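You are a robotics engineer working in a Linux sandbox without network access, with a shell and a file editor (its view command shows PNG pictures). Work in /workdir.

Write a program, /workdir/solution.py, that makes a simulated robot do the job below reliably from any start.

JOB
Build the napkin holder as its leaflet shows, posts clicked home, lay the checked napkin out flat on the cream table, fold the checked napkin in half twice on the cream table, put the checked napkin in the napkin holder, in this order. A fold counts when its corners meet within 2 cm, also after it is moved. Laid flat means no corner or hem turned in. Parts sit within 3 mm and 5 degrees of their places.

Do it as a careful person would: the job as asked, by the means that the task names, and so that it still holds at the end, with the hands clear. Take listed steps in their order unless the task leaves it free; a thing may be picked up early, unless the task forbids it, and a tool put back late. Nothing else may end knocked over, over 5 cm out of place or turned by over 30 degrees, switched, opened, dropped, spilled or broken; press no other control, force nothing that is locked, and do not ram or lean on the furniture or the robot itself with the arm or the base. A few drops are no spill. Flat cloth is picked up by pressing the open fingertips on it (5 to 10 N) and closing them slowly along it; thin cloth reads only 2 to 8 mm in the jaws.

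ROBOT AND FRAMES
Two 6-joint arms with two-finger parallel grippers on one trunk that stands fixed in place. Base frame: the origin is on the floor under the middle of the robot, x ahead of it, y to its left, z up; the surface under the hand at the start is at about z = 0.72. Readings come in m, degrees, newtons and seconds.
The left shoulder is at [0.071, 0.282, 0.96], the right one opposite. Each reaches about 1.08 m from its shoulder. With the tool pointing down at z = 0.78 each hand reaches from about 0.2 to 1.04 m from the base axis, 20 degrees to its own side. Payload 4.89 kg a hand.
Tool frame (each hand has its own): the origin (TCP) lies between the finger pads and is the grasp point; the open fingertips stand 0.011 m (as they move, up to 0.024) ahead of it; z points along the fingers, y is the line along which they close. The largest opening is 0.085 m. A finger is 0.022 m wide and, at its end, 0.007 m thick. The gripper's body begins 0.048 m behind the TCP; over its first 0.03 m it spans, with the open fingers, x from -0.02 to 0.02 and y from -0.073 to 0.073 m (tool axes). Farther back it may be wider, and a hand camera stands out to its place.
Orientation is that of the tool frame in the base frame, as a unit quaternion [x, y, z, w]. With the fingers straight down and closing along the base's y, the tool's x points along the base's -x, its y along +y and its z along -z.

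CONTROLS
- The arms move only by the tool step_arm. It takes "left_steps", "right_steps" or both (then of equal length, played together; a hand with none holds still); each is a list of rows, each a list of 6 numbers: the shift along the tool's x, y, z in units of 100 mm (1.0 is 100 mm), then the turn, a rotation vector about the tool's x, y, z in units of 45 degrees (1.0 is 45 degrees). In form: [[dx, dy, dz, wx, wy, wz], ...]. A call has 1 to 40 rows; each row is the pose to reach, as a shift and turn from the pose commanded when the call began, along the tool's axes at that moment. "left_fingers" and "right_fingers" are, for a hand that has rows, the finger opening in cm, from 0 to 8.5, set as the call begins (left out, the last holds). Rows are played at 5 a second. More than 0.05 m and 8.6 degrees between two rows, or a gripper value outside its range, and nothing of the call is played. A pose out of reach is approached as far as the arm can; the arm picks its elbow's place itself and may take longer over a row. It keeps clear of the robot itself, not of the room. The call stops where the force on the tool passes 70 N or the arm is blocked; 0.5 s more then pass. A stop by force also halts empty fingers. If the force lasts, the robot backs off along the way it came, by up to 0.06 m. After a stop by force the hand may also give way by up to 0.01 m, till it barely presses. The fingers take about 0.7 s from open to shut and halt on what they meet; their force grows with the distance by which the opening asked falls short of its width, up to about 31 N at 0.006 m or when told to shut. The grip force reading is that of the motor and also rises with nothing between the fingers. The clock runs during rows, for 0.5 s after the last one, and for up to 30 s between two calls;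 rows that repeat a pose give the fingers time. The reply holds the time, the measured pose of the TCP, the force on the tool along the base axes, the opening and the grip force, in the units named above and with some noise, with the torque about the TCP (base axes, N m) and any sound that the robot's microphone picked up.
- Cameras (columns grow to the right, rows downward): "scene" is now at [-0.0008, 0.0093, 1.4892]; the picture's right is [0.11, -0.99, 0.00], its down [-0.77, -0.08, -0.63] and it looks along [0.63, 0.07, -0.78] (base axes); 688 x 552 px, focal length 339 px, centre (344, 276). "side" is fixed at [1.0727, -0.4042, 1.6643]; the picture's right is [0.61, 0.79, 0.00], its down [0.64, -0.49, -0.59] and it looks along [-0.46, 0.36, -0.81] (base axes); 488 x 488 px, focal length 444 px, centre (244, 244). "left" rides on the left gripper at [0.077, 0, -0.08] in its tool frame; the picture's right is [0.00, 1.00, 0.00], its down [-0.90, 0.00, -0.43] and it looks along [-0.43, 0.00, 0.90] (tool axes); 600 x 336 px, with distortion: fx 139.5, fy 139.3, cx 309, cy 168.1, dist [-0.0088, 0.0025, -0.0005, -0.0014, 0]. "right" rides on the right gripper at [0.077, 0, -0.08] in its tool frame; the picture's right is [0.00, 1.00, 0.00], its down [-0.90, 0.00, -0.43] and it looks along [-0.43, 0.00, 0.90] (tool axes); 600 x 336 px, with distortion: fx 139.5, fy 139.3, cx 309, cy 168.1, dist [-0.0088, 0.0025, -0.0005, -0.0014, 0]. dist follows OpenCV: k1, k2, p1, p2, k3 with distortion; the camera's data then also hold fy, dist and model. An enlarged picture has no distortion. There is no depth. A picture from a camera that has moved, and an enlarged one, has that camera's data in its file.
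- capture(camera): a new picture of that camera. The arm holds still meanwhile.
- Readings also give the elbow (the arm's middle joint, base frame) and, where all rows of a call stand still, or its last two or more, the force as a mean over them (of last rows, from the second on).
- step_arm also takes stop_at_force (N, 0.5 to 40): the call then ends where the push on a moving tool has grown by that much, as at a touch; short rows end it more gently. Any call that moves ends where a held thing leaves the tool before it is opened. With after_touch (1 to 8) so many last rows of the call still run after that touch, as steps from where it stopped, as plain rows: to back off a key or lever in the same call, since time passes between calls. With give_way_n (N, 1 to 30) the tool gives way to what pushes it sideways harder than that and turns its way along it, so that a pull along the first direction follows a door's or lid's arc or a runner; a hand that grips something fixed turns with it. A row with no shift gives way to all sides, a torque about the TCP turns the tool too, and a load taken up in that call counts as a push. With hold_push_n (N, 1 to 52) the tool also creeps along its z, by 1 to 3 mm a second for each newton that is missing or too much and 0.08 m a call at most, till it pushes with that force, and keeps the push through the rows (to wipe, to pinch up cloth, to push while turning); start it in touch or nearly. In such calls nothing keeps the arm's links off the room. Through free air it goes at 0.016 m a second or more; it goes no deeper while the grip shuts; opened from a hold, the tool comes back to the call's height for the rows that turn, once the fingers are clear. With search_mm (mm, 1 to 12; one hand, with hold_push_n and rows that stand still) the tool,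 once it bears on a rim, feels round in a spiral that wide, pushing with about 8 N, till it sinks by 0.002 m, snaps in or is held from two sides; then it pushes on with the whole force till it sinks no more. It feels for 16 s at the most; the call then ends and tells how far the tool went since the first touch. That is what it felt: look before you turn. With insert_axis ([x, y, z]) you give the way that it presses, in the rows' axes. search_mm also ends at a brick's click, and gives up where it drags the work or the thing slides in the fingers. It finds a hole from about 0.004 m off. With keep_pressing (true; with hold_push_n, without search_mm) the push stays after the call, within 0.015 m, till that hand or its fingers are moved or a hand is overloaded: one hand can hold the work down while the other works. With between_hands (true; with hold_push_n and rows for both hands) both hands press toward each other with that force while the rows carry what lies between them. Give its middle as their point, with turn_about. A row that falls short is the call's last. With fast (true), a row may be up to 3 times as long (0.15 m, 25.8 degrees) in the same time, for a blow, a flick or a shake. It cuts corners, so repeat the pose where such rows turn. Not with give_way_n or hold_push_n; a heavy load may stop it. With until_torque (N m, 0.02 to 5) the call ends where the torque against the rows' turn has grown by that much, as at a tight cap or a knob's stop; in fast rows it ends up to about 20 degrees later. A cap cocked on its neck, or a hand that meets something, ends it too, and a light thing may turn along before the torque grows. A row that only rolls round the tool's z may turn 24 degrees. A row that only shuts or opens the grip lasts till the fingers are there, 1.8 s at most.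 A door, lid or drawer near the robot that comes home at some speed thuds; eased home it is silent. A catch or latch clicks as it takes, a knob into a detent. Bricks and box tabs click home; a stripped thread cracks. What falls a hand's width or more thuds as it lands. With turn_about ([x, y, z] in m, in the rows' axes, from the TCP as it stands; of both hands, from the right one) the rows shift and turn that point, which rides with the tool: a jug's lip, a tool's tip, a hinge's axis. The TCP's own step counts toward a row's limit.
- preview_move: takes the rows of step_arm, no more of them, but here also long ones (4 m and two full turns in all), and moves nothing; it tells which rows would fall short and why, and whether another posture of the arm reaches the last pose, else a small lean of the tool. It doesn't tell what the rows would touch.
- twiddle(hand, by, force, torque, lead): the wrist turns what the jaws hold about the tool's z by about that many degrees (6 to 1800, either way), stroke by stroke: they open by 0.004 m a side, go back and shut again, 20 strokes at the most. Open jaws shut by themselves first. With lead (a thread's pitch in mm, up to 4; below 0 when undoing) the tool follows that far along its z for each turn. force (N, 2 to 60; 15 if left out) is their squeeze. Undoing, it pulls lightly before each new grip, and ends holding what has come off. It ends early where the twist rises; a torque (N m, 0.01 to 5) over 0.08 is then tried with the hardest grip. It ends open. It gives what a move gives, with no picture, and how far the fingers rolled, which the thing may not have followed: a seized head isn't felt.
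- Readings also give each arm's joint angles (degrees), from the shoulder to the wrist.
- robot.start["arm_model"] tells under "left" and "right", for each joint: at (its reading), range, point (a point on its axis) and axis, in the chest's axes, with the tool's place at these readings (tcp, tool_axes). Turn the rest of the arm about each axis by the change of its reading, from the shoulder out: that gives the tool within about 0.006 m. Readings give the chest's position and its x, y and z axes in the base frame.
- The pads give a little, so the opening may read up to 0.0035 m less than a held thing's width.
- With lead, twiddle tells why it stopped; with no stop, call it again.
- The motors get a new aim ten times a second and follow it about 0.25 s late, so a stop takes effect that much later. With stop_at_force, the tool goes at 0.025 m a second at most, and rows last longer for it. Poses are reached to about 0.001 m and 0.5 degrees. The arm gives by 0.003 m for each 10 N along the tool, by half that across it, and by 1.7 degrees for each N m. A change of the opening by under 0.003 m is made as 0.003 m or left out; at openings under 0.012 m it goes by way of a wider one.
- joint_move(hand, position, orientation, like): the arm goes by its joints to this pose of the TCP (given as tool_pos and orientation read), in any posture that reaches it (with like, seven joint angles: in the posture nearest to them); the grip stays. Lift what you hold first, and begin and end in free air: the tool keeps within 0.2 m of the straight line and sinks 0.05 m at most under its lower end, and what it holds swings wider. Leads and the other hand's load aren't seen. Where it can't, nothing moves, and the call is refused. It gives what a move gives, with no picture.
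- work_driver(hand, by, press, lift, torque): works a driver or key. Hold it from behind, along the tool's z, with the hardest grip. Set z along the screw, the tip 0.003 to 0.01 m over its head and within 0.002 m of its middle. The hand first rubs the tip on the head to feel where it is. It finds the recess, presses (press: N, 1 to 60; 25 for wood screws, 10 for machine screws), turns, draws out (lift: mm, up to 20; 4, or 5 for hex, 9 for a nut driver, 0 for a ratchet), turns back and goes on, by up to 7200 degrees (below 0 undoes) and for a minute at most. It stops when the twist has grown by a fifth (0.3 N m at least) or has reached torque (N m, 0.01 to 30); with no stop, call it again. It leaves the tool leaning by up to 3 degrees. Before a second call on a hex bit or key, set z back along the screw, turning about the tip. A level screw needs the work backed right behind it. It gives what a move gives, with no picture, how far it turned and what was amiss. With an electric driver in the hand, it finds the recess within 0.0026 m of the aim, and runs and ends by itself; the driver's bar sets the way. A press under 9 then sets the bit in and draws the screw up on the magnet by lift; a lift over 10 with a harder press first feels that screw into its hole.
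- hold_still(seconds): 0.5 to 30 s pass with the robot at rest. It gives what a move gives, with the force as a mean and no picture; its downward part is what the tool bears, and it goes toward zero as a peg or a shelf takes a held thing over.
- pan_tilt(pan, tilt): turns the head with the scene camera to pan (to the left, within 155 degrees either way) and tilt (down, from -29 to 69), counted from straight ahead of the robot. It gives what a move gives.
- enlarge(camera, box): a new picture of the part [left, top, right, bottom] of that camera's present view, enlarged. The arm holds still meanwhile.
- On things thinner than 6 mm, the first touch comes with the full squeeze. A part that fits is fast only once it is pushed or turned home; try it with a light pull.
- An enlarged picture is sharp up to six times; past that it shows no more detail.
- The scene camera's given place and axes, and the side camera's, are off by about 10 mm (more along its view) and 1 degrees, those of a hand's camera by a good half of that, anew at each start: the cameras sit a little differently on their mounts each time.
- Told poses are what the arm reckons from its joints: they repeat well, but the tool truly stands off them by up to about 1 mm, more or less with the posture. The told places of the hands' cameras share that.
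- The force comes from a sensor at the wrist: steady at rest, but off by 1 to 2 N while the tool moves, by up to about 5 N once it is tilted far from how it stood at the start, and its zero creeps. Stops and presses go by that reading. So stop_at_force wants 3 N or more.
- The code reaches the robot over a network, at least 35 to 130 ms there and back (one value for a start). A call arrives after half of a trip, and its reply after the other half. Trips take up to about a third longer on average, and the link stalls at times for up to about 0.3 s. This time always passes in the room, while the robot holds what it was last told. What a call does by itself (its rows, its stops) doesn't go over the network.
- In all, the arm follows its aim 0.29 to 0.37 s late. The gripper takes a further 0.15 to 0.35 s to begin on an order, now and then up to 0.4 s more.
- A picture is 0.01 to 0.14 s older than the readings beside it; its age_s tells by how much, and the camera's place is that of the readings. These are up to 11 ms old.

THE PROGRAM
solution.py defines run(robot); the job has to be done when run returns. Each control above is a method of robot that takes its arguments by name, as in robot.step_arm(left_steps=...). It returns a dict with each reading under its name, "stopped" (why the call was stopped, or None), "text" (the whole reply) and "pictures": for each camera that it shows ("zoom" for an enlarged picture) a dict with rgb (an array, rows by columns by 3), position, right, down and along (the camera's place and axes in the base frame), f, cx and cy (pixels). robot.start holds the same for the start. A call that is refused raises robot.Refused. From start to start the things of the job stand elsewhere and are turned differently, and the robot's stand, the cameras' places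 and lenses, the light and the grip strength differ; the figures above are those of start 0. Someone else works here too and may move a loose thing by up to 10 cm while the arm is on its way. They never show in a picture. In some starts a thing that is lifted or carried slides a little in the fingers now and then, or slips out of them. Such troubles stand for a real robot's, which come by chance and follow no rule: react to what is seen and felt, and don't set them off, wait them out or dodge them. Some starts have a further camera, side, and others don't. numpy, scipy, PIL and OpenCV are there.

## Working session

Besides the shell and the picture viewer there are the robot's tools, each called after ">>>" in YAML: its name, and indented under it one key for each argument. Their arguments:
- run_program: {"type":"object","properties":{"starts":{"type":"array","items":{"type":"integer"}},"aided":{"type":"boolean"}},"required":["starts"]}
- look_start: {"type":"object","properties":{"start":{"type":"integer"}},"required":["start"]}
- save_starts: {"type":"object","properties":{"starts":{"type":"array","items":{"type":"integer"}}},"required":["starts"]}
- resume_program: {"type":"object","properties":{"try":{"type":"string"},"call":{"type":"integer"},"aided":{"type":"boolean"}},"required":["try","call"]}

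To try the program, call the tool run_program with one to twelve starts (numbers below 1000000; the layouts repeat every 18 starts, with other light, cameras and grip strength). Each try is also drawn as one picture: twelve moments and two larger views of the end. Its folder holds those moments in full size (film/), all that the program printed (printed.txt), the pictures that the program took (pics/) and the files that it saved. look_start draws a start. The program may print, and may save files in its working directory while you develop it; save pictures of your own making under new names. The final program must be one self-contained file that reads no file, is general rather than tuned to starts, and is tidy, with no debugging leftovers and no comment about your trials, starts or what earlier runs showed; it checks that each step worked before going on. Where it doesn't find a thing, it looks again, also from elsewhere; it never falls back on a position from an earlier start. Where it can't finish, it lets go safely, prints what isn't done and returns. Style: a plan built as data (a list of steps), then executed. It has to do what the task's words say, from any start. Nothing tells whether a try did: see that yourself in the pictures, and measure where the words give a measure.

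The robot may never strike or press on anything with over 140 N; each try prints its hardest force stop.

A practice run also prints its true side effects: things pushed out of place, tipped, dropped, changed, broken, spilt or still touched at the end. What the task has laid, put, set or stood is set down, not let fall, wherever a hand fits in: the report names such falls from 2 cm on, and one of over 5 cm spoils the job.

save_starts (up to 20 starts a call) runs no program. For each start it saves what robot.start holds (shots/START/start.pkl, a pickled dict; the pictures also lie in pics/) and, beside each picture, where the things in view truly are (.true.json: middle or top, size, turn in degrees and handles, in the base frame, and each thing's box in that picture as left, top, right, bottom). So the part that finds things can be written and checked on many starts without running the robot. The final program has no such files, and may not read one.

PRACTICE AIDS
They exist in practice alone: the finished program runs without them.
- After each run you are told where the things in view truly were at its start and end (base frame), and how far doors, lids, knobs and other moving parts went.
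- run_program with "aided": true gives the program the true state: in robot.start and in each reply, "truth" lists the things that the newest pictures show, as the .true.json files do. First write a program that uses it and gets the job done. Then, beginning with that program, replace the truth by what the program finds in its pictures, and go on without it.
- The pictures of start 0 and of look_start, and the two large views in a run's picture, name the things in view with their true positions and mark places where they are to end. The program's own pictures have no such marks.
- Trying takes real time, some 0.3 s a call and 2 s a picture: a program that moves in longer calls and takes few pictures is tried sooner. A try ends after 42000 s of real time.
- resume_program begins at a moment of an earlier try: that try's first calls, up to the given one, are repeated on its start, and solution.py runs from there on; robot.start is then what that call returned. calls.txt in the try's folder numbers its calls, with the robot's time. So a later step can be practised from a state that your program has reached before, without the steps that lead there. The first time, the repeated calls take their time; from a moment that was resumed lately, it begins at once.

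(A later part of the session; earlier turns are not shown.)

```bash
cd /workdir && cat src/bench.py src/main.py src/dev.py src/rs.py
```

```text
# ---------------------------------------------------------------- the work place and the ways through it

def block(middle, half, axes=None):
    return pose(middle, axes), np.asarray(half, float)


def block_of(shape, frame):
    return frame @ pose(shape.middle), shape.half


def room_around(balls, blocks):
    """The least distance between balls, rows of (middle, radius), and blocks."""
    frames, halves = np.array([b[0] for b in blocks]), np.array([b[1] for b in blocks])
    beyond = np.abs((balls[:, :3] - frames[:, None, :3, 3]) @ frames[:, :3, :3]) - halves[:, None]
    return float((np.linalg.norm(np.maximum(beyond, 0), axis=2) + np.minimum(beyond.max(2), 0) - balls[:, 3]).min())


@functools.cache
def hand_balls(opening):
    """Balls that fill the hand and its camera; the larger ones are oversized to keep them farther off."""
    tip, y = tip_reach(opening), opening / 2
    half = [(x, y + 0.0035, tip - z, 0.0035) for x in (-0.008, 0, 0.008) for z in (0.003, 0.011)]
    half += [(x, y + 0.007, tip - z, 0.007) for x in (-0.004, 0.004) for z in (0.021, 0.033)]
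    half += [(0, y + 0.016, tip - 0.052, 0.016), (0, 0.045 + opening / 8, -0.064, 0.024), (0, 0.015, -0.068, 0.024)]
    middle = [(0, 0, -0.105, 0.048), (0, 0, -0.15, 0.052), (0, 0, -0.2, 0.055), (0.083, 0, -0.09, 0.027)]
    return np.array(half + [(x, -y, z, r) for x, y, z, r in half] + middle)


class Part:
    def __init__(self, shape, frame):
        self.shape, self.frame = shape, frame

    @property
    def place(self):
        return self.frame[:3, 3]


class Load:
    """A part in a hand: `frame` is its frame in the tool's, `origin` where it was taken from."""

    def __init__(self, part, hand, grip, frame):
        self.shape, self.origin, self.hand, self.grip, self.frame = part.shape, part.frame, hand, grip, frame

    def tool(self, frame):
        """The tool pose that puts the part in that frame."""
        return frame @ np.linalg.inv(self.frame)


class Bench:
    """What is known of the table and the things on it; moves the hands past them."""

    def __init__(self, robot):
        self.rig = Rig(robot)
        self.eyes = {hand: Eye(self.rig, hand) for hand in HANDS}
        self.holder = self.table = self.heap = self.load = None
        self.back, self.back_end = 2.0, 2.0
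        self.spot = self.napkin = None
        self.folds, self.trail = 0, None
        self.fitted, self.loose, self.clicked = {}, [], set()

    def things(self, skip=None):
        """The plate and the parts, as (shape, frame)."""
        if self.holder is None:
            return []
        return ([(PLATE, self.holder)] + [(shape, self.holder @ SEATS[seat]) for seat, shape in self.fitted.items()]
                + [(part.shape, part.frame) for part in self.loose if part is not skip])

    def blocks(self, skip=None):
        """All that the hands have to miss: table, trunk, whatever stands behind the work, and the things."""
        lean = turn((0, 1, 0), 30)
        blocks = [block((1, 0, TABLE - 1), (2, 2, 1)), block((-0.2, 0, 0.5), (0.3, 0.5, 0.58)),
                  block(vec(self.back, self.back_end - 2, TABLE) + lean[:, 0], (1, 2, 0.33), lean)]
        blocks += [block_of(SLAB if shape is PLATE else shape, frame) for shape, frame in self.things(skip)]
        if self.holder is not None:
            blocks += [(self.holder @ pose(peg), vec(0.004, 0.004, 0.009)) for peg in PEGS]
        return blocks + ([] if self.heap is None else [self.heap])

    def room(self, hand, tool, opening, blocks, loaded=False):
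        """The least distance of hand and wrist from the blocks; below 0 also where the arm can't take the pose."""
        arm = self.rig.arms[hand]
        if arm.margin(tool) < 4:
            return -1.0
        balls = hand_balls(round(opening, 3)).copy()
        if loaded and self.load is not None and self.load.hand == hand:
            balls = np.r_[balls, np.c_[apply(self.load.frame, self.load.shape.corners), np.full(8, 0.005)]]
        balls[:, :3] = apply(tool, balls[:, :3])
        other_arm = block(arm.root * (1, -1, 1) + (0.09, 0, 0.24), (0.13, 0.14, 0.35))
        return room_around(np.r_[balls, np.c_[arm.solve(tool)[1][2:], np.full(3, 0.075)]], blocks + [other_arm])

    def passable(self, hand, stops, blocks):
        for begin, end in zip(stops, stops[1:]):
            between, angle = self.rig.arms[hand].line(begin, end)
            count = 2 + int(max(norm(end[:3, 3] - begin[:3, 3]) / 0.04, angle / 8))
            if min(self.room(hand, between(k / count), 0.06, blocks, True) for k in range(1, count)) < 0:
                return False
        return True

    def travel(self, hand, goal, fingers=None, speed=0.24):
        """Up, across and down to the goal, by the lowest way that is free."""
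        here, blocks, root = self.rig.tool(hand), self.blocks(), self.rig.arms[hand].root
        for height, drawn_in in itertools.product((0.83, 0.92, 1.05), (False, True)):
            stops = [shifted(frame, UP * max(0, height - frame[2, 3])) for frame in (here, goal)]
            if drawn_in:
                out = heading(stops[0][:3, 3] + stops[1][:3, 3] - 2 * root)
                yaw = sum(self.rig.arms[hand].yaw(frame) for frame in stops) / 2
                stops.insert(1, pose(at_height(root + direction(out) * 0.5, height + 0.05), facing(yaw)))
            if self.passable(hand, stops, blocks):
                break
        else:
            raise Trouble(f"no free way for the {hand} hand")
        stops = [b for a, b in zip([here] + stops, stops + [goal]) if not np.allclose(a, b)]
        reply = self.rig.move(hand, *stops or [goal], fingers=fingers, speed=speed)
        if reply["stopped"] or norm(self.rig.place(hand) - goal[:3, 3]) > 0.01:
            raise Trouble(f"the {hand} hand did not get there: {reply['stopped']}")

    def park(self, hand):
        side = 1 if hand == "left" else -1
        spot = vec(0.33, side * 0.75, 1.08)
        if norm(self.rig.place(hand) - spot) > 0.05:
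            self.travel(hand, pose(spot, facing(side * 20)))

    def take_over(self, hand):
        """Get the other arm out of this one's way."""
        self.park(HANDS[hand == "left"])

    def viewpoint(self, hand, target, distance, yaw=0.0):
        """A pose from which the hand's camera sees the target from as straight above as the arm allows."""
        out, blocks = heading(target - self.rig.arms[hand].root), self.blocks()
        for lean in (-10, 0, 10, 20, 30, 40, 50):
            tool = self.eyes[hand].aim(target, distance, turn(direction(out - 90), lean) @ facing(yaw))
            if self.room(hand, tool, 0.085, blocks) > 0.02:
                return tool
        return None

    def view(self, hand, points, distance, yaw=0.0):
        """Go and look at the points from above."""
        tool = self.viewpoint(hand, np.mean(points, axis=0), distance, yaw)
        if tool is None:
            raise Trouble(f"the {hand} hand's camera can't get there")
        self.take_over(hand)
        self.travel(hand, tool, fingers=0.085)
        return self.eyes[hand].look(points)

    def nearer_hand(self, place):
        return min(HANDS, key=lambda hand: abs(norm(at_height(place - self.rig.arms[hand].root, 0)) - 0.5))

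    def supports(self, middle, half, cell):
        """Points of a grid about `middle` on the table or on the plate."""
        places = Plan(middle, half, cell).grid().reshape(-1, 3)
        places = places[inside(self.table, places) > -0.01]
        on_plate = np.abs(apply(np.linalg.inv(self.holder), places)[:, :2]).max(1) < SLAB.half[0]
        places[on_plate, 2] = self.holder[2, 3]
        return places


def area(middle, half, height=0.05):
    """The corners of a box that stands on the table."""
    return at_height(middle, TABLE + height / 2) + SIGNS * (half, half, height / 2)


# ---------------------------------------------------------------- grips and regrips

SEATS = {("post", k): pose(PEGS[k] + UP * POST.half[2]) for k in range(4)}
SEATS |= {("slat", k): pose((PEGS[k] + PEGS[(k + 1) % 4]) / 2 + UP * 0.028, turn(UP, 90 * k)) for k in range(4)}
LEFT_SLAT, NEAR_SLAT, RIGHT_SLAT, FAR_SLAT = (("slat", k) for k in range(4))
SYMMETRIES = {POST: [pose((0, 0, 0), turn(UP, 90 * k)) for k in range(4)],
              SLAT: [np.diag([a, b, a * b, 1.0]) for a in (1, -1) for b in (1, -1)]}


class Grip:
    """A tool pose in a part's frame, as deep as the fingertips can go and stay within the part's outline."""

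    def __init__(self, shape, closing, angle, shift=0.0, spare=0.003):
        y = np.eye(3)[closing]
        z = turn(y, angle) @ np.eye(3)[3 - closing]
        x, point = np.cross(y, z), vec(shift, 0, 0)
        ahead = np.abs(z) > 0.1
        depth = ((shape.half - spare - point * np.sign(z) - 0.011 * np.abs(x))[ahead] / np.abs(z[ahead])).min()
        self.frame = pose(point + z * (min(depth, 0.018) - TIP), np.column_stack([x, y, z]))
        self.width, self.centred = 2 * shape.half[closing], shift == 0
        self.cost = 12 * abs(shift) + 40 * (spare - 0.003)
        ends = apply(np.linalg.inv(self.frame), shape.corners) - (0.077, 0, -0.08)
        self.cost += 0.6 * (np.degrees(np.arctan2(ends[:, 0], ends[:, 2])).max() > 21)


GRIPS = {POST: [Grip(POST, 1, quarter + angle) for quarter in (0, 90, 180, 270) for angle in (0, 20, 33, 45, 57, 70)],
         SLAT: [Grip(SLAT, 1, angle, shift, spare) for angle in (-40, -20, 0, 20, 40)
                for shift in (0, -0.03, 0.03, -0.06, 0.06) for spare in (0.006, 0.016)]}
PLAY = 0.011


def backed(tool, shape):
    """Where a hand waits and looks before it goes to that pose."""
    return shifted(tool, UP * (0.04 if shape is POST else 0.06) - tool[:3, 2] * 0.05)


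def holds(bench, shape, frame, blocks, hands=HANDS):
    """The ways to hold a part that rests in that frame: (hand, grip) -> (cost, tool pose)."""
    found = {}
    for symmetry, grip in itertools.product(SYMMETRIES[shape], GRIPS[shape]):
        tool = frame @ symmetry @ grip.frame
        if abs(tool[2, 1]) > 0.3 or tool[2, 2] > -0.5:
            continue
        for hand in hands:
            arm, opening = bench.rig.arms[hand], grip.width + PLAY
            margin = arm.margin(shifted(tool, UP * 0.1))
            if margin < 6 or bench.room(hand, tool, opening, blocks) < 0.001 or arm.margin(backed(tool, shape)) < 6:
                continue
            cost = (grip.cost + 1 + tool[2, 2] + max(0, 25 - margin) / 25 + 0.3 * (hand == "left")
                    + max(0, 0.012 - bench.room(hand, tool, opening, blocks[1:])) * 80)
            if cost < found.get((hand, grip), (np.inf,))[0]:
                found[hand, grip] = cost, tool
    return found


def best_leg(first, second):
    """The cheapest way to hold a part at both ends of a carry, as (cost, hand, grip, pick pose, put pose)."""
    legs = [(1 + first[key][0] + second[key][0], *key, first[key][1], second[key][1]) for key in first if key in second]
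    return min(legs, key=lambda leg: leg[0], default=(np.inf,) + (None,) * 4)


def rests(bench, part, blocks):
    """Free frames in which the part could be put down for a new grip."""
    reach = norm(part.shape.half) + 0.03
    free = [place for place in bench.supports(bench.holder[:3, 3], 0.5, 0.05)
            if inside(bench.table, place) > reach and room_around(np.r_[place + UP * (reach + 0.002), reach][None], blocks) > 0
            and room_around(np.r_[place + UP * 0.013, reach][None], blocks[1:3] + blocks[4:]) > 0
            and abs(np.abs(apply(np.linalg.inv(bench.holder), place)[:2]).max() - SLAB.half[0]) > reach]
    spots = []
    for place in sorted(free, key=lambda place: norm(place - part.place) + norm(place - bench.holder[:3, 3])):
        if len(spots) < 5 and all(norm(place - spot) > 0.12 for spot in spots):
            spots.append(place)
    kinds = [(np.eye(3), yaw) for yaw in range(0, 90 if part.shape is POST else 180, 30)]
    kinds += [(LYING, yaw) for yaw in range(0, 360, 30) if part.shape is POST]
    return [resting(part.shape, turn(UP, yaw) @ axes, spot) for spot in spots for axes, yaw in kinds]


def route(bench, part, goal):
    """The cheapest way to get the part to the goal, with up to two regrips: its cost, its first leg and
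    whether that leg ends at the goal."""
    blocks = bench.blocks(skip=part)
    start, end = holds(bench, part.shape, part.frame, blocks), holds(bench, part.shape, goal, blocks)
    direct = best_leg(start, end)
    options = [(direct[0], direct, True)]
    if start and end and direct[0] > 4:
        stops = [holds(bench, part.shape, frame, blocks) for frame in rests(bench, part, blocks)]
        lasts = [best_leg(stop, end)[0] for stop in stops]
        for stop, last in zip(stops, lasts):
            first = best_leg(start, stop)
            if first[0] < np.inf:
                last = min([last] + [best_leg(stop, other)[0] + more for other, more in zip(stops, lasts) if more < last])
                options.append((first[0] + last, first, False))
    return min(options, key=lambda option: option[0])


# ---------------------------------------------------------------- the plan

Step = collections.namedtuple("Step", "name action arguments recovery attempts")


def recover_part(bench):
    sort_out_parts(bench)


def recover_napkin(bench):
    """Put the cloth down; tells the step to go back to if its folds are lost."""
    put_cloth_down(bench)
    return LAY_FLAT if bench.folds < 0 else None


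def clear_hands(bench):
    for hand in HANDS:
        bench.park(hand)


LAY_FLAT = Step("lay the napkin out flat", lay_flat, (), recover_napkin, 2)
PLAN = [
    Step("find the base and its parts", get_bearings, (), None, 3),
    Step("click the far left post home", fit_part, (("post", 0),), recover_part, 5),
    Step("click the far right post home", fit_part, (("post", 3),), recover_part, 5),
    Step("click the near left post home", fit_part, (("post", 1),), recover_part, 5),
    Step("click the near right post home", fit_part, (("post", 2),), recover_part, 5),
    Step("slide the left slat in", fit_part, (LEFT_SLAT,), recover_part, 5),
    Step("slide the right slat in", fit_part, (RIGHT_SLAT,), recover_part, 5),
    Step("slide the near slat in", fit_part, (NEAR_SLAT,), recover_part, 5),
    Step("slide the far slat in", fit_part, (FAR_SLAT,), recover_part, 5),
    Step("make room for the napkin", make_room, (), None, 3),
    LAY_FLAT,
    Step("fold the napkin in half", fold_once, (), recover_napkin, 5),
    Step("fold the napkin in half again", fold_again, (), recover_napkin, 5),
    Step("put the napkin in the holder", put_away, (), recover_napkin, 4),
    Step("take the hands away", clear_hands, (), None, 2),
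]


def run(robot):
    bench, failures, index, recovery = Bench(robot), collections.Counter(), 0, None
    while index < len(PLAN):
        step = PLAN[index]
        try:
            earlier, recovery = recovery and recovery(bench), None
            if earlier:
                index = PLAN.index(earlier)
                continue
            note('STEP', step.name, round(time.time() - T0))
            step.action(bench, *step.arguments)
            index += 1
        except (Trouble, robot.Refused) as trouble:
            print(f"{step.name}: {trouble}")
            note('TROUBLE', trouble)
            failures[index] += 1
            recovery = step.recovery
            if failures[index] >= step.attempts:
                print("Not done:", "; ".join(step.name for step in PLAN[index:]))
                return
    print("Done.", round(time.time() - T0))
import os, time, pickle
np.set_printoptions(precision=4, suppress=True, linewidth=150)
START = int(os.getcwd().split('start')[-1].split('_')[0]) if 'start' in os.getcwd() else -1
T0 = time.time()
_call = Rig.call
def _logged(self, name, **k):
    r = _call(self, name, **k)
    self.n = getattr(self, 'n', 0) + 1
    extra = [l for l in r['text'].split('\n') if not l.startswith(('t:', 'left_', 'right_', 'chest', 'head', 'left j', 'right j')) and 'times; it has' not in l]
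    with open('log.txt', 'a') as f:
        f.write(f"#{self.n} t={self.state['t']} real={time.time()-T0:.0f} {name} " + str({a: (len(b) if a.endswith('_steps') else b) for a, b in k.items()}) + ''.join(
            f" | {h[0]} {self.state[h+'_tool_pos']} F{self.state[h+'_ft_force']} o={self.state[h+'_opening']} g={self.state[h+'_gripper_force']}" for h in HANDS if h + '_steps' in k) + ' ' + ' / '.join(extra) + '\n')
    return r
Rig.call = _logged
def note(*a):
    with open('log.txt', 'a') as f:
        print('   >>', *a, file=f)
def truth(rig, name):
    return [t for t in rig.state.get('truth', []) if t['name'] == name]
def snap(rig, cam, p, rad, tag):
    "dev picture about world point p"
    if cam in HANDS:
        c = dict(f=139.5, cx=309, cy=168); d = apply(np.linalg.inv(rig.tool(cam)), p) - vec(.077, 0, -.08)
        v = vec(d[1], d @ vec(-.903, 0, -.43), d @ vec(-.43, 0, .903)); W, H = 600, 336
    else:
        if not hasattr(rig, 'sc') or rig.sc[0] != rig.state['head pan, tilt']:
            rig.sc = rig.state['head pan, tilt'], rig.call('capture', camera='scene')['pictures']['scene']
        c = rig.sc[1]; d = p - c['position']; v = vec(d @ c['right'], d @ c['down'], d @ c['along']); H, W = c['rgb'].shape[:2]
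    u = c['cx'] + c['f'] * v[0] / v[2]; w = c['cy'] + c['f'] * v[1] / v[2]; r = c['f'] * rad / v[2]
    rx = min(r * W / H, W / 2); r = min(r, H / 2); u = np.clip(u, rx, W - rx); w = np.clip(w, r, H - r)
    pic = rig.call('enlarge', camera=cam, box=[int(u - rx), int(w - r), int(u + rx), int(w + r)])['pictures']['zoom']
    cv2.imwrite(f's{rig.n:03d}_{tag}.png', pic['rgb'][:, :, ::-1])
    return pic
def dbg(view, tag, *things):
    global DBG
    DBG = globals().get('DBG', 0) + 1
    k = 2 if tag == 'stock' else 1
    im = cv2.resize(view.rgb, None, fx=k, fy=k, interpolation=cv2.INTER_CUBIC)
    for shape, frame in things:
        for p in visible_edges(view, shape, frame, [t for t in things if t[0] is not shape])[1]:
            cv2.circle(im, (int((p[0] * k + (k - 1) / 2) * 8), int((p[1] * k + (k - 1) / 2) * 8)), 5, (0, 255, 0), -1, cv2.LINE_AA, 3)
    cv2.imwrite(f'd{DBG:03d}_{tag}.jpg', im[:, :, ::-1])
    pickle.dump((dict(rgb=view.rgb, told=view.told, frame=view.frame, f=view.f, centre=view.centre, white=view.white, fingers=[(s.boxes, f) for s, f in view.fingers]), [(s.boxes, f) for s, f in things]), open(f'd{DBG:03d}_{tag}.pkl', 'wb'))
    note('pic', DBG, tag)
LAST = {}
def _px(napkin, p):
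    c = napkin.plan.cells(p); return int((napkin.plan.count - c[1]) * 2), int((napkin.plan.count - c[0]) * 2)
def dbg_cloth(bench, view, napkin, whole):
    global DBG
    DBG = globals().get('DBG', 0) + 1
    t = truth(bench.rig, 'checked napkin'); t = t[0] if t else None
    pickle.dump((dict(rgb=view.rgb, told=view.told, frame=view.frame, f=view.f, centre=view.centre, white=view.white, fingers=[(s.boxes, f) for s, f in view.fingers]), []), open(f'd{DBG:03d}_cloth.pkl', 'wb'))
    pickle.dump(dict(truth=t, table=bench.table, holder=bench.holder, spot=bench.spot, trail=bench.trail, back=(bench.back, bench.back_end), middle=None if napkin is None else napkin.middle, call=bench.rig.n, fitted=list(bench.fitted), eyes={h: (e.mount, e.trim, e.white, e.lens.f, e.lens.centre) for h, e in bench.eyes.items()}, more={k: v for k, v in vars(bench).items() if k not in ('rig', 'eyes', 'fitted', 'loose', 'load')}), open(f'd{DBG:03d}_state.pk', 'wb'))
    if napkin is None:
        cv2.imwrite(f'c{DBG:03d}.jpg', view.rgb[:, :, ::-1]); return note('pic', DBG, 'no napkin')
    im = np.nan_to_num(napkin.plan.draw(view, view.rgb.astype(np.float32)))[::-1, ::-1, ::-1].astype(np.uint8)
    im = cv2.resize(im, None, fx=2, fy=2, interpolation=cv2.INTER_CUBIC)
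    for p in napkin.rim[::3]: cv2.circle(im, _px(napkin, p), 1, (0, 255, 255), -1)
    sq = napkin.share > 0.6
    if sq: cv2.polylines(im, [np.array([_px(napkin, p) for p in napkin.corners])], True, (0, 160, 0), 1)
    for k, p in enumerate(t['own_corners'] if t else []): cv2.circle(im, _px(napkin, np.array(p)), 5, (0, 0, 255), 2); cv2.putText(im, str(k), _px(napkin, np.array(p) + (0.01, 0, 0)), 0, 0.6, (0, 0, 255), 2)
    _, a, b = napkin.box()
    text = f"#{bench.rig.n} a={napkin.share:.3f} box={norm(a):.3f}x{norm(b):.3f}" + (f" gap={max(g[0] for g in napkin.gaps()):.3f} sq={int(napkin.roughly_square)}" if sq else '') + (f" open={t['lies_open']} top={t['top_z']}" if t else '')
    u, v = _px(napkin, napkin.middle); u, v = np.clip(u, 270, 630), np.clip(v, 270, 630)
    LAST.update(im=im, napkin=napkin, name=f'c{DBG:03d}.jpg', crop=(slice(v - 270, v + 270), slice(u - 270, u + 270)))
    cv2.putText(im, text, (u - 268, v + 262), 0, 0.48, (0, 0, 0), 3); cv2.putText(im, text, (u - 268, v + 262), 0, 0.48, (255, 255, 255), 1)
    cv2.imwrite(LAST['name'], im[LAST['crop']])
    c = np.array(t['own_corners']) if t else None
    note('cloth', DBG, text, '' if whole else 'CUT', '' if t is None else f"d={[round(1000 * norm(c[i] - c[j])) for i, j in ((0, 1), (1, 2), (2, 3), (3, 0), (0, 2), (1, 3))]} z={(1000 * (c[:, 2] - TABLE)).round().astype(int).tolist()}")
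def dbg_plan(tag, tools):
    for hand, T in tools.items():
        p = apply(T, UP * 0.02); y = T[:3, 1] * (0.008 if tag == 'sweep' else 0.028)
        if LAST:
            cv2.line(LAST['im'], _px(LAST['napkin'], p - y), _px(LAST['napkin'], p + y), (255, 0, 255) if hand == 'left' else (0, 255, 0), 3)
            cv2.imwrite(LAST['name'], LAST['im'][LAST['crop']])
    note(tag, [(h[0], T[:2, 3].round(3).tolist(), round(swing_and_yaw(T[:3, :3])[1]), round(np.degrees(np.arccos(min(1, -T[2, 2]))))) for h, T in tools.items()])
def dbg_map(free):
    cv2.imwrite('map.png', cv2.resize(free[::-1, ::-1].astype(np.uint8) * 255, None, fx=2, fy=2, interpolation=cv2.INTER_NEAREST))
class Revived:
    def __init__(self, robot, start): self._r, self.start = robot, start
    def __getattr__(self, n): return getattr(self._r, n)
def revive(robot, run, number):
    "a Bench as it was at picture `number` of that run"
    s = pickle.load(open(f'/workdir/runs/{run}/d{number:03d}_state.pk', 'rb'))
    start = dict(pickle.load(open('/workdir/shots/0/start.pkl', 'rb'))); start.update({k: v for k, v in robot.start.items() if k != 'pictures'})
    if 'eyes' not in s:
        start['pictures'] = {h: robot.capture(camera=h)['pictures'][h] for h in HANDS}
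    bench = Bench(Revived(robot, start))
    if 'eyes' in s:
        for h in HANDS:
            e = bench.eyes[h]; e.mount, e.trim, e.white, e.lens.f, e.lens.centre = s['eyes'][h]
        bench.fitted = {k: POST if k[0] == 'post' else SLAT for k in s['fitted']}
        for k, v in s['more'].items(): setattr(bench, k, v)
    else:
        for l in open(f'/workdir/runs/{run}/log.txt'):
            if '>> calib' in l:
                bench.eyes[l.split()[2]].trim = jolted(np.eye(4), np.array(l.split('[')[1].split(']')[0].split(), float) / 1000)
        bench.fitted = {k: POST if k[0] == 'post' else SLAT for k in SEATS}
    bench.table, bench.holder, bench.spot, bench.trail = s['table'], s['holder'], s['spot'], s['trail']
    bench.back, bench.back_end = s['back']
    bench.napkin = None if s['middle'] is None else at_height(s['middle'], TABLE)
    return bench
def peek(bench, hand, middle, distance=0.4):
    "picture of the napkin by this hand, leaving the other where it is"
    if 1:
        side = SIDES[hand]
        tool = bench.eyes[hand].aim(middle, distance, facing(0, 0, -side * 25), 0.07)
        bench.travel(hand, tool, fingers=0.085)
        view = bench.eyes[hand].look(area(middle, 0.24, 0))
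    napkin, whole = trace(view, middle, lambda p: inside(bench.table, p) > -0.02)
    dbg_cloth(bench, view, napkin, whole)
    return napkin
```

```bash
cd /workdir && cat tmp/tm.py; cat src/build.py
```

```text
import sys; sys.path.insert(0,'/workdir')
from lib import *
import numpy as np,json,cv2
from scipy import ndimage
g=load('core','eye','fit','find','outline')
ims=[];L=[]
for s,bx,by in ((22,.59,-.355),(25,.44,-.105),(27,.49,.145),(28,.84,-.305),(32,.59,-.455)):
    P=g['Plan']((bx,by),0.7,0.005); free=0; row=[]
    for f in sorted(glob.glob(f'runs/032_start{s}/d*_map.pkl')):
        v,_=reload_view(g,f); m=g['colour_maps'](v)
        gr=cv2.GaussianBlur(v.logs[...,1],(0,0),0.8); e=np.hypot(*np.gradient(gr))
        smooth=m['table']*g['ramp'](e,0.025,0.012)
        bare=ndimage.binary_opening(P.draw(v,smooth.astype(np.float32))>0.5,np.ones((9,9)))
        free=free|bare; im=np.nan_to_num(P.draw(v,v.rgb.astype(np.float32)))
        im[bare]*=(0.6,1,0.6); ims.append(im[::-1,::-1][40:200]); L.append(s)
    ims.append(free[::-1,::-1][40:200]*255); L.append('')
sheet(ims,4,'out',1.3,L)


# ---------------------------------------------------------------- looking the work over

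def locate_plate(bench):
    """Search the table for the plate from high above."""
    bench.take_over("right")
    for y, tilt in ((-0.2, 10), (-0.35, 25), (0.0, 25), (-0.3, -10), (-0.6, 10), (0.1, 0)):
        bench.travel("right", pose(vec(0.5, y, 1.2), facing(0, tilt)), fingers=0.085)
        holder = find_plate(bench.eyes["right"].look())
        if holder is not None:
            known = np.eye(4) if bench.holder is None else bench.holder
            bench.holder = nearest_alike(holder, known, SYMMETRIES[POST])
            return
    raise Trouble("the base does not show")


def nearest_alike(frame, other, symmetries):
    return max((frame @ symmetry for symmetry in symmetries), key=lambda alike: np.sum(alike[:3, :3] * other[:3, :3]))


def calibrate(bench, hand):
    """Work out how the hand's camera really sits, from several views of the plate."""
    eye, views, middle = bench.eyes[hand], [], bench.holder[:3, 3]
    out = heading(middle - bench.rig.arms[hand].root)
    for yaw, distance in ((80, 0.36), (0, 0.42), (-80, 0.36), (0, 0.27)):
        if bench.viewpoint(hand, middle, distance, out + yaw) is not None:
            views.append(bench.view(hand, area(middle, 0.17, 0.02), distance, out + yaw))
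    if len(views) < 3:
        raise Trouble(f"the {hand} camera can't get near the base")

    def fit(guess):
        values, share = fit_edges(views, PLATE, lambda v: (slid(guess, v[6:]), jolted(np.eye(4), v)),
                                  [0.005] * 3 + [0.7] * 3 + [0.01, 0.01, 2],
                                  (0.02, 0.016, 0.012, 0.008, 0.005, 0.003, 0.002, 0.001, 0.001))
        note('calib', hand, len(views), values * 1000, share)
        return jolted(np.eye(4), values), slid(guess, values[6:]), share

    trim, holder, share = best_around(fit, bench.holder, 0.018)
    if share < 0.65:
        raise Trouble(f"the {hand} camera's views of the base disagree")
    eye.trim, bench.holder = trim, holder


def get_bearings(bench):
    rig = bench.rig
    rig.follow({hand: [shifted(rig.tool(hand), UP * max(0, 1.1 - rig.place(hand)[2]))] for hand in HANDS})
    locate_plate(bench)
    bench.back = bench.holder[0, 3] + SLAB.half[0] + 0.02
    for hand in HANDS:
        calibrate(bench, hand)
    bench.view("right", area(bench.holder[:3, 3] + vec(-0.08, 0.05, 0), 0.01), 0.55)
    view = bench.eyes["right"].look()
    bench.table = find_table(view, bench.holder)
    plan = Plan(bench.holder[:3, 3], 0.7, 0.005, TABLE + 0.02)
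    heap = plan.places(np.argwhere(ndimage.binary_opening(plan.draw(view, colour_maps(view)["napkin"]) > 0.5)))
    heap = heap[inside(bench.table, heap) > 0]
    if len(heap):
        bench.napkin = at_height((heap.min(0) + heap.max(0)) / 2, TABLE)
        bench.heap = block(bench.napkin, np.ptp(heap, axis=0) / 2 + (0, 0, 0.07))
    note('table', bench.table, 'heap', bench.heap and (bench.heap[0][:3, 3], bench.heap[1]))
    take_stock(bench)


def track_holder(bench, views, span=0.006, held=()):
    """Fit the holder anew in views that show enough of it; tells whether it is about where it was thought to be."""
    whole, others = holder_shape(frozenset(bench.fitted)), [(part.shape, part.frame) for part in bench.loose] + list(held)

    def fit(guess):
        values, share = fit_edges(views, whole, lambda v: (shifted(slid(guess, v), UP * v[3]), None),
                                  (0.005, 0.005, 1.5, 0.0005), np.geomspace(span, 0.001, 5), others)
        return slid(guess, values), share

    holder, share = best_around(fit, bench.holder, span) if span > 0.01 else fit(bench.holder)
    note('holder', (holder - bench.holder)[:2, 3] * 1000, round(heading(holder[:3, 0]), 1), round(share, 2))
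    dbg(views[-1], 'holder', (whole, holder), *held)
    if share > 0.55:
        bench.holder = holder
    return share > 0.55


def holder_box(bench):
    return apply(bench.holder, SLAB.corners + SIGNS * (0.02, 0.02, 0.025) + UP * 0.025)


def check_holder(bench, hand=None):
    """Look at the holder from above, and search for it if it has been moved."""
    for _ in range(2):
        view = bench.view(hand or bench.nearer_hand(bench.holder[:3, 3]), holder_box(bench), 0.36)
        if track_holder(bench, [view], 0.02):
            return view
        locate_plate(bench)
    raise Trouble("the holder does not show clearly")


@functools.cache
def holder_shape(seats):
    boxes = list(PLATE.boxes)
    for seat in seats:
        frame, shape = SEATS[seat], POST if seat[0] == "post" else SLAT
        boxes += list(np.c_[apply(frame, shape.boxes[:, :3]), shape.boxes[:, 3:] @ np.abs(frame[:3, :3]).T])
    return Shape(boxes)


def take_stock(bench):
    """Find the holder and all loose parts anew, from as many places as it takes."""
    bench.loose = []
    check_holder(bench, "right")
    missing = {shape: 4 - list(bench.fitted.values()).count(shape) for shape in (POST, SLAT)}
    looks = [((-0.04, -0.11), 0.5), ((-0.04, -0.3), 0.36), ((-0.1, 0.1), 0.36), ((-0.14, -0.15), 0.3), ((0, 0), 0.3),
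             ((0.1, -0.3), 0.3), ((-0.1, -0.5), 0.36), ((-0.05, 0.35), 0.36)]
    for k, (offset, distance) in enumerate(looks):
        middle = bench.holder[:3, 3] + vec(*offset, 0)
        hand = "right" if bench.viewpoint("right", middle, distance) is not None else "left"
        view = bench.view(hand, middle + SIGNS * (0.46 * distance, 0.7 * distance, 0), distance)
        for shape in (SLAT, POST):
            if missing[shape]:
                for frame, share in find_parts(view, shape, bench.supports(middle, 0.8 * distance, 0.004), missing[shape], bench.things()):
                    if share > 0.55 or k >= 4:
                        bench.loose.append(Part(shape, frame))
                        missing[shape] -= 1
        dbg(view, 'stock', *bench.things())
        if not any(missing.values()):
            break
    bench.back = max([bench.back] + [apply(part.frame, part.shape.corners)[:, 0].max() + 0.02 for part in bench.loose])
    note('stock', k, [(p.place.round(3).tolist()) for p in bench.loose])


# ---------------------------------------------------------------- handling the parts

def gap_between(first, second):
    """Distance and angle between two frames."""
    return norm((first - second)[:3, 3]), np.degrees(Rotation.from_matrix(first[:3, :3].T @ second[:3, :3]).magnitude())


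def sight_part(bench, view, part):
    """The part's frame in a close view, if it is about where it was."""
    shape, others = part.shape, bench.things(skip=part)
    found = find_parts(view, shape, bench.supports(part.place, 0.03, 0.002), 1, others)
    found += [fit_flat([view], shape, guess, others=others) for guess in (part.frame, part.frame @ END_FOR_END)]
    frame, share = max(found, key=lambda fit: fit[1])
    note('sight', [round(f[1], 2) for f in found])
    dbg(view, 'pick', (shape, frame))
    if share < 0.55:
        raise Trouble("the part is no longer where it was")
    return frame


def close_on(bench, hand, grip, tool):
    """Lower the open fingers to that pose and shut them."""
    rig = bench.rig
    rig.move(hand, shifted(tool, UP * 0.04), fingers=grip.width + PLAY, rest=3)
    if rig.move(hand, tool, speed=0.06, stop_at_force=8)["stopped"]:
        rig.nudge(hand, UP * 0.06)
        raise Trouble("the fingers met something on their way to the part")
    rig.stay(hand, fingers=0)
    if not gripping(rig, hand, grip):
        let_go(bench, hand, grip)
        raise Trouble("the fingers did not shut on the part")


def gripping(rig, hand, grip):
    return grip.width - 0.005 < rig.opening(hand) < grip.width + 0.003


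def let_go(bench, hand, grip):
    bench.rig.stay(hand, 3, fingers=grip.width + PLAY)
    bench.load = None
    bench.rig.nudge(hand, UP * 0.06, speed=0.12)


def pick(bench, part, hand, grip, tool):
    """Look at the part once more and take it, unless it lies so differently that the grip has to be chosen anew."""
    bench.take_over(hand)
    bench.travel(hand, backed(tool, part.shape), fingers=0.085)
    view = bench.eyes[hand].look(apply(part.frame, part.shape.corners + SIGNS * 0.018))
    expected = tool @ np.linalg.inv(grip.frame)
    part.frame = nearest_alike(sight_part(bench, view, part), expected, SYMMETRIES[part.shape])
    distance, angle = gap_between(part.frame, expected)
    note('pick', hand, round(distance * 1000, 1), round(angle, 1))
    if distance > 0.008 or angle > 8:
        return False
    close_on(bench, hand, grip, part.frame @ grip.frame)
    place = apply(np.linalg.inv(bench.rig.tool(hand)), part.place)
    bench.load = Load(part, hand, grip, pose(place * (1, 0, 1), grip.frame[:3, :3].T))
    bench.loose.remove(part)
    bench.rig.nudge(hand, UP * 0.06, speed=0.12)
    check_load(bench)
    return True


def check_load(bench):
    """Make sure that the part is still in the fingers, and measure how it sits there."""
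    load, tool = bench.load, bench.rig.tool(bench.load.hand)
    if not gripping(bench.rig, load.hand, load.grip):
        raise Trouble("the part has slipped in or out of the fingers")
    view = bench.eyes[load.hand].look(apply(tool @ load.frame, load.shape.corners + SIGNS * 0.012))

    # A slat is seen along its length, which tells no more than its place across the fingers.
    leeway = (0.003, 0.001, 0.003, 0.3, 2, 0.3) if load.shape is POST else (1e-5, 0.001, 1e-5, 0.01, 0.01, 0.3)

    def fit(x, z, angle):
        def placed(values):
            return (pose(load.frame[:3, 3] + (x, 0, z) + values[:3], rotation(np.radians(values[3:] + (0, angle, 0))))
                    @ pose((0, 0, 0), load.frame[:3, :3]))
        values, share = fit_edges([view], load.shape, lambda v: (tool @ placed(v), None), leeway,
                                  (0.003, 0.002, 0.001, 0.0006))
        return share, placed(values)

    share, frame = fit(0, 0, 0)
    if share < 0.65 and load.shape is POST:
        shifts = itertools.product((-0.006, 0, 0.006), (-0.003, 0.003, 0.009), (-16, -8, 0, 8, 16))
        share, frame = max([(share + 0.1, frame)] + [fit(*shift) for shift in shifts], key=lambda option: option[0])
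    note('held', (frame - load.frame)[:3, 3] * 1000, np.degrees(Rotation.from_matrix(frame[:3, :3] @ load.frame[:3, :3].T).as_rotvec()), round(share, 2))
    dbg(view, 'held', (load.shape, tool @ frame))
    if share > 0.45:
        load.frame = frame
    return tool @ load.frame


def set_down(bench, frame):
    rig, load = bench.rig, bench.load
    bench.travel(load.hand, shifted(load.tool(frame), UP * 0.03), speed=0.2)
    check_load(bench)
    rig.move(load.hand, shifted(load.tool(frame), UP * 0.01), speed=0.1)
    rig.move(load.hand, shifted(load.tool(frame), -UP * 0.012), speed=0.02, stop_at_force=4)
    let_go(bench, load.hand, load.grip)
    bench.loose.append(Part(load.shape, frame))


def enter_post(bench, seat, seated):
    """Lower the post onto its peg, feeling round for it if need be; tells whether it has sunk in."""
    rig, load, snaps = bench.rig, bench.load, bench.rig.snaps
    rig.move(load.hand, shifted(seated, UP * 0.013), speed=0.05)
    rig.move(load.hand, shifted(seated, -UP * 0.003), speed=0.02, stop_at_force=5)
    note('touch', (rig.tool(load.hand) - seated)[:3, 3] * 1000)
    if rig.place(load.hand)[2] > seated[2, 3] + 0.005:
        rig.stay(load.hand, 5, hold_push_n=12, search_mm=4, insert_axis=(-seated[2, :3]).tolist())
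        note('search', (rig.tool(load.hand) - seated)[:3, 3] * 1000)
    rig.nudge(load.hand, -UP * 0.01, speed=0.015, stop_at_force=10)
    if rig.snaps > snaps:
        bench.clicked.add(seat)
    elif check_load(bench)[2, 3] > PLATE_TOP + POST.half[2] + 0.005:
        rig.nudge(load.hand, UP * 0.02, speed=0.06)
        return False
    return True


def enter_slat(bench, seat, seated):
    """Dip one lower corner of the slat into its groove, slide it to the groove's back and side by feel,
    straighten it and lower it; tells whether it is to stay there."""
    rig, hand, frame = bench.rig, bench.load.hand, bench.holder @ SEATS[seat]
    along, across, corner = frame[:3, 0], frame[:3, 1], SLAT.half * (1, -1, -1)
    lever = apply(np.linalg.inv(seated) @ frame, corner)

    def swung(tool, axis, degrees, shift=0.0):
        pivot = apply(tool, lever)
        return pose(pivot + shift, turn(axis, degrees)) @ shifted(tool, -pivot)

    def feel(shift):
        stopped = rig.nudge(hand, shift, speed=0.008, stop_at_force=4)["stopped"]
        note('feel', bool(stopped), (apply(np.linalg.inv(frame) @ rig.tool(hand), lever) - corner) * 1000)

    ready = swung(swung(seated, along, 12), across, 1.5, UP * 0.04 + 0.0025 * (across - along))
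    rig.move(hand, ready, speed=0.05, rest=1)
    rig.move(hand, shifted(ready, -UP * 0.007), speed=0.01, stop_at_force=4)
    feel(along * 0.006)
    rig.move(hand, swung(rig.tool(hand), across, -1.5, -along * 0.0003), speed=0.01)
    feel(-across * 0.007)
    tool = rig.tool(hand)
    rig.move(hand, *[swung(tool, along, -3 * k, (across * 0.0001 - UP * 0.001) * k) for k in range(1, 5)], speed=0.01)
    note('upright', rig.force(hand))
    rig.nudge(hand, -UP * 0.04, speed=0.02, stop_at_force=6)
    note('down', (apply(np.linalg.inv(frame) @ rig.tool(hand), lever) - corner) * 1000)
    # A slat that resists being drawn out again is wedged in both grooves, and pressing its ends frees it.
    return rig.place(hand)[2] < seated[2, 3] + 0.006 or bool(rig.nudge(hand, UP * 0.05, stop_at_force=7)["stopped"])


def insert(bench, seat, frame):
    """Bring the held part over its seat, look at both once more and put it in."""
    rig, load, hand = bench.rig, bench.load, bench.load.hand
    relative = np.linalg.inv(bench.holder) @ frame
    entry, enter, tries = (0.017, enter_post, 3) if load.shape is POST else (0.05, enter_slat, 1)
    for _ in range(tries):
        bench.travel(hand, shifted(load.tool(bench.holder @ relative), UP * (entry + 0.06)), speed=0.2)
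        held = [(load.shape, check_load(bench))]
        views = [bench.eyes[hand].look(holder_box(bench))]
        if not track_holder(bench, views, held=held):
            raise Trouble("the holder is no longer where it was")
        rig.move(hand, shifted(load.tool(bench.holder @ relative), UP * entry), speed=0.1, rest=1)
        held.append((load.shape, check_load(bench)))
        views.append(bench.eyes[hand].look(apply(bench.holder @ SEATS[seat], load.shape.corners + SIGNS * 0.03 - UP * 0.02)))
        track_holder(bench, views, 0.002, held)
        if enter(bench, seat, load.tool(bench.holder @ relative)):
            bench.fitted[seat] = load.shape
            return let_go(bench, hand, load.grip)
    raise Trouble("the part does not go in")


def press(bench, top, forces, enough):
    """Press on a place with shut fingertips, force by force, till it clicks or is low enough; tells its height."""
    rig, blocks = bench.rig, bench.blocks()
    for tilt, hand in itertools.product((0, 15, 30, 45), sorted(HANDS, key=lambda h: norm(rig.place(h) - top))):
        axes = facing(heading(top - rig.arms[hand].root), tilt)
        tool = pose(top + UP * 0.011 * np.sin(np.radians(tilt)) - axes[:, 2] * TIP, axes)
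        if bench.room(hand, shifted(tool, UP * 0.02), 0, blocks) > 0 and rig.arms[hand].margin(shifted(tool, UP * 0.06)) > 8:
            break
    else:
        raise Trouble("no hand reaches the part")
    bench.take_over(hand)
    bench.travel(hand, shifted(tool, UP * 0.035), fingers=0)
    snaps = rig.snaps
    for force in forces:
        rig.move(hand, shifted(tool, -UP * 0.004 * (1 + force / 3)), speed=0.02 if force == 5 else 0.01, stop_at_force=force)
        height = rig.place(hand)[2] - tool[2, 3]
        note('press', round(height * 1000, 1))
        if rig.snaps > snaps or height < enough:
            break
    rig.nudge(hand, UP * 0.04, speed=0.12)
    return height


def press_home(bench, seat):
    """Press a post till it clicks, or a slat at both ends; the fingertips' height tells whether it is home."""
    if seat in bench.clicked:
        return
    shape, snaps = bench.fitted[seat], bench.rig.snaps
    spots = apply(bench.holder @ SEATS[seat], [(x, 0, shape.half[2]) for x in ((0,) if shape is POST else (0.075, -0.075))])
    if shape is POST:
        heights = [press(bench, spots[0], (5, 25, 35), -0.005)]
    else:
        heights = [press(bench, spot, (5,), 0) for spot in spots]
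        for _ in range(4):
            if max(heights) > 0.001:
                high = int(np.argmax(heights))
                heights[high] = press(bench, spots[high], (5, 15, 25), max(0.001, min(heights) - 0.004))
    if min(heights) < -0.005:
        del bench.fitted[seat]
        raise Trouble("the part is not in its seat")
    if shape is POST and bench.rig.snaps > snaps:
        bench.clicked.add(seat)
    elif max(heights) > (0.0007 if shape is POST else 0.002):
        raise Trouble("the part does not go home")


def pull_holder(bench, seat, shift):
    """Slide the holder by the middle of one of its slats."""
    check_holder(bench)
    frame = bench.holder @ SEATS[seat]
    blocks = bench.blocks()[:3]
    cost, hand, grip, tool, _ = best_leg(*[{key: hold for key, hold in holds(bench, SLAT, place, blocks).items() if key[1].centred}
                                           for place in (frame, shifted(frame, shift))])
    if cost == np.inf:
        raise Trouble("no hand reaches the holder's side")
    bench.take_over(hand)
    bench.travel(hand, shifted(tool, UP * 0.06), fingers=grip.width + PLAY)
    close_on(bench, hand, grip, tool)
    start = bench.rig.place(hand)
    bench.rig.nudge(hand, shift, speed=0.06)
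    bench.holder = shifted(bench.holder, at_height(bench.rig.place(hand) - start, 0))
    let_go(bench, hand, grip)
    check_holder(bench)
    press_home(bench, seat)


def fit_part(bench, seat):
    """Carry a part to the seat, with new grips on the way if need be, and press it home."""
    shape = POST if seat[0] == "post" else SLAT
    for _ in range(7):
        if seat in bench.fitted:
            return press_home(bench, seat)
        goal = bench.holder @ SEATS[seat]
        ease = min((cost for cost, _ in holds(bench, shape, goal, bench.blocks()).values()), default=np.inf)
        leeway = inside(bench.table, apply(bench.holder, SLAB.corners)).min() - 0.02
        if ease > 1.2 and NEAR_SLAT in bench.fitted and leeway > 0.03:
            pull_holder(bench, NEAR_SLAT, -bench.holder[:3, 0] * min(leeway, 0.15))
            continue
        options = [(route(bench, part, goal), part) for part in bench.loose if part.shape is shape]
        if min((option[0][0] for option in options), default=np.inf) == np.inf:
            raise Trouble("no part is in sight that a hand could bring there")
        (cost, (_, hand, grip, here, there), last), part = min(
            options, key=lambda option: option[0][0] + 8 * option[1].place[0] * (shape is SLAT))
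        note('leg', seat, round(cost, 1), last, hand, [(round(np.degrees(np.arccos(-T[2, 2]))), round(swing_and_yaw(T[:3, :3])[1])) for T in (here, there)])
        if pick(bench, part, hand, grip, here):
            frame = there @ np.linalg.inv(grip.frame)
            insert(bench, seat, frame) if last else set_down(bench, frame)
    raise Trouble("the part does not get there")


def put_back(bench):
    """Free the hand: a part that it still holds goes back to where it was taken."""
    load = bench.load
    if load is not None and bench.rig.opening(load.hand) > 0.005:
        bench.travel(load.hand, shifted(load.tool(load.origin), UP * 0.04), speed=0.15)
        bench.rig.nudge(load.hand, -UP * 0.06, speed=0.02, stop_at_force=4)
        let_go(bench, load.hand, load.grip)
    bench.load = None


def sort_out_parts(bench):
    put_back(bench)
    take_stock(bench)
```

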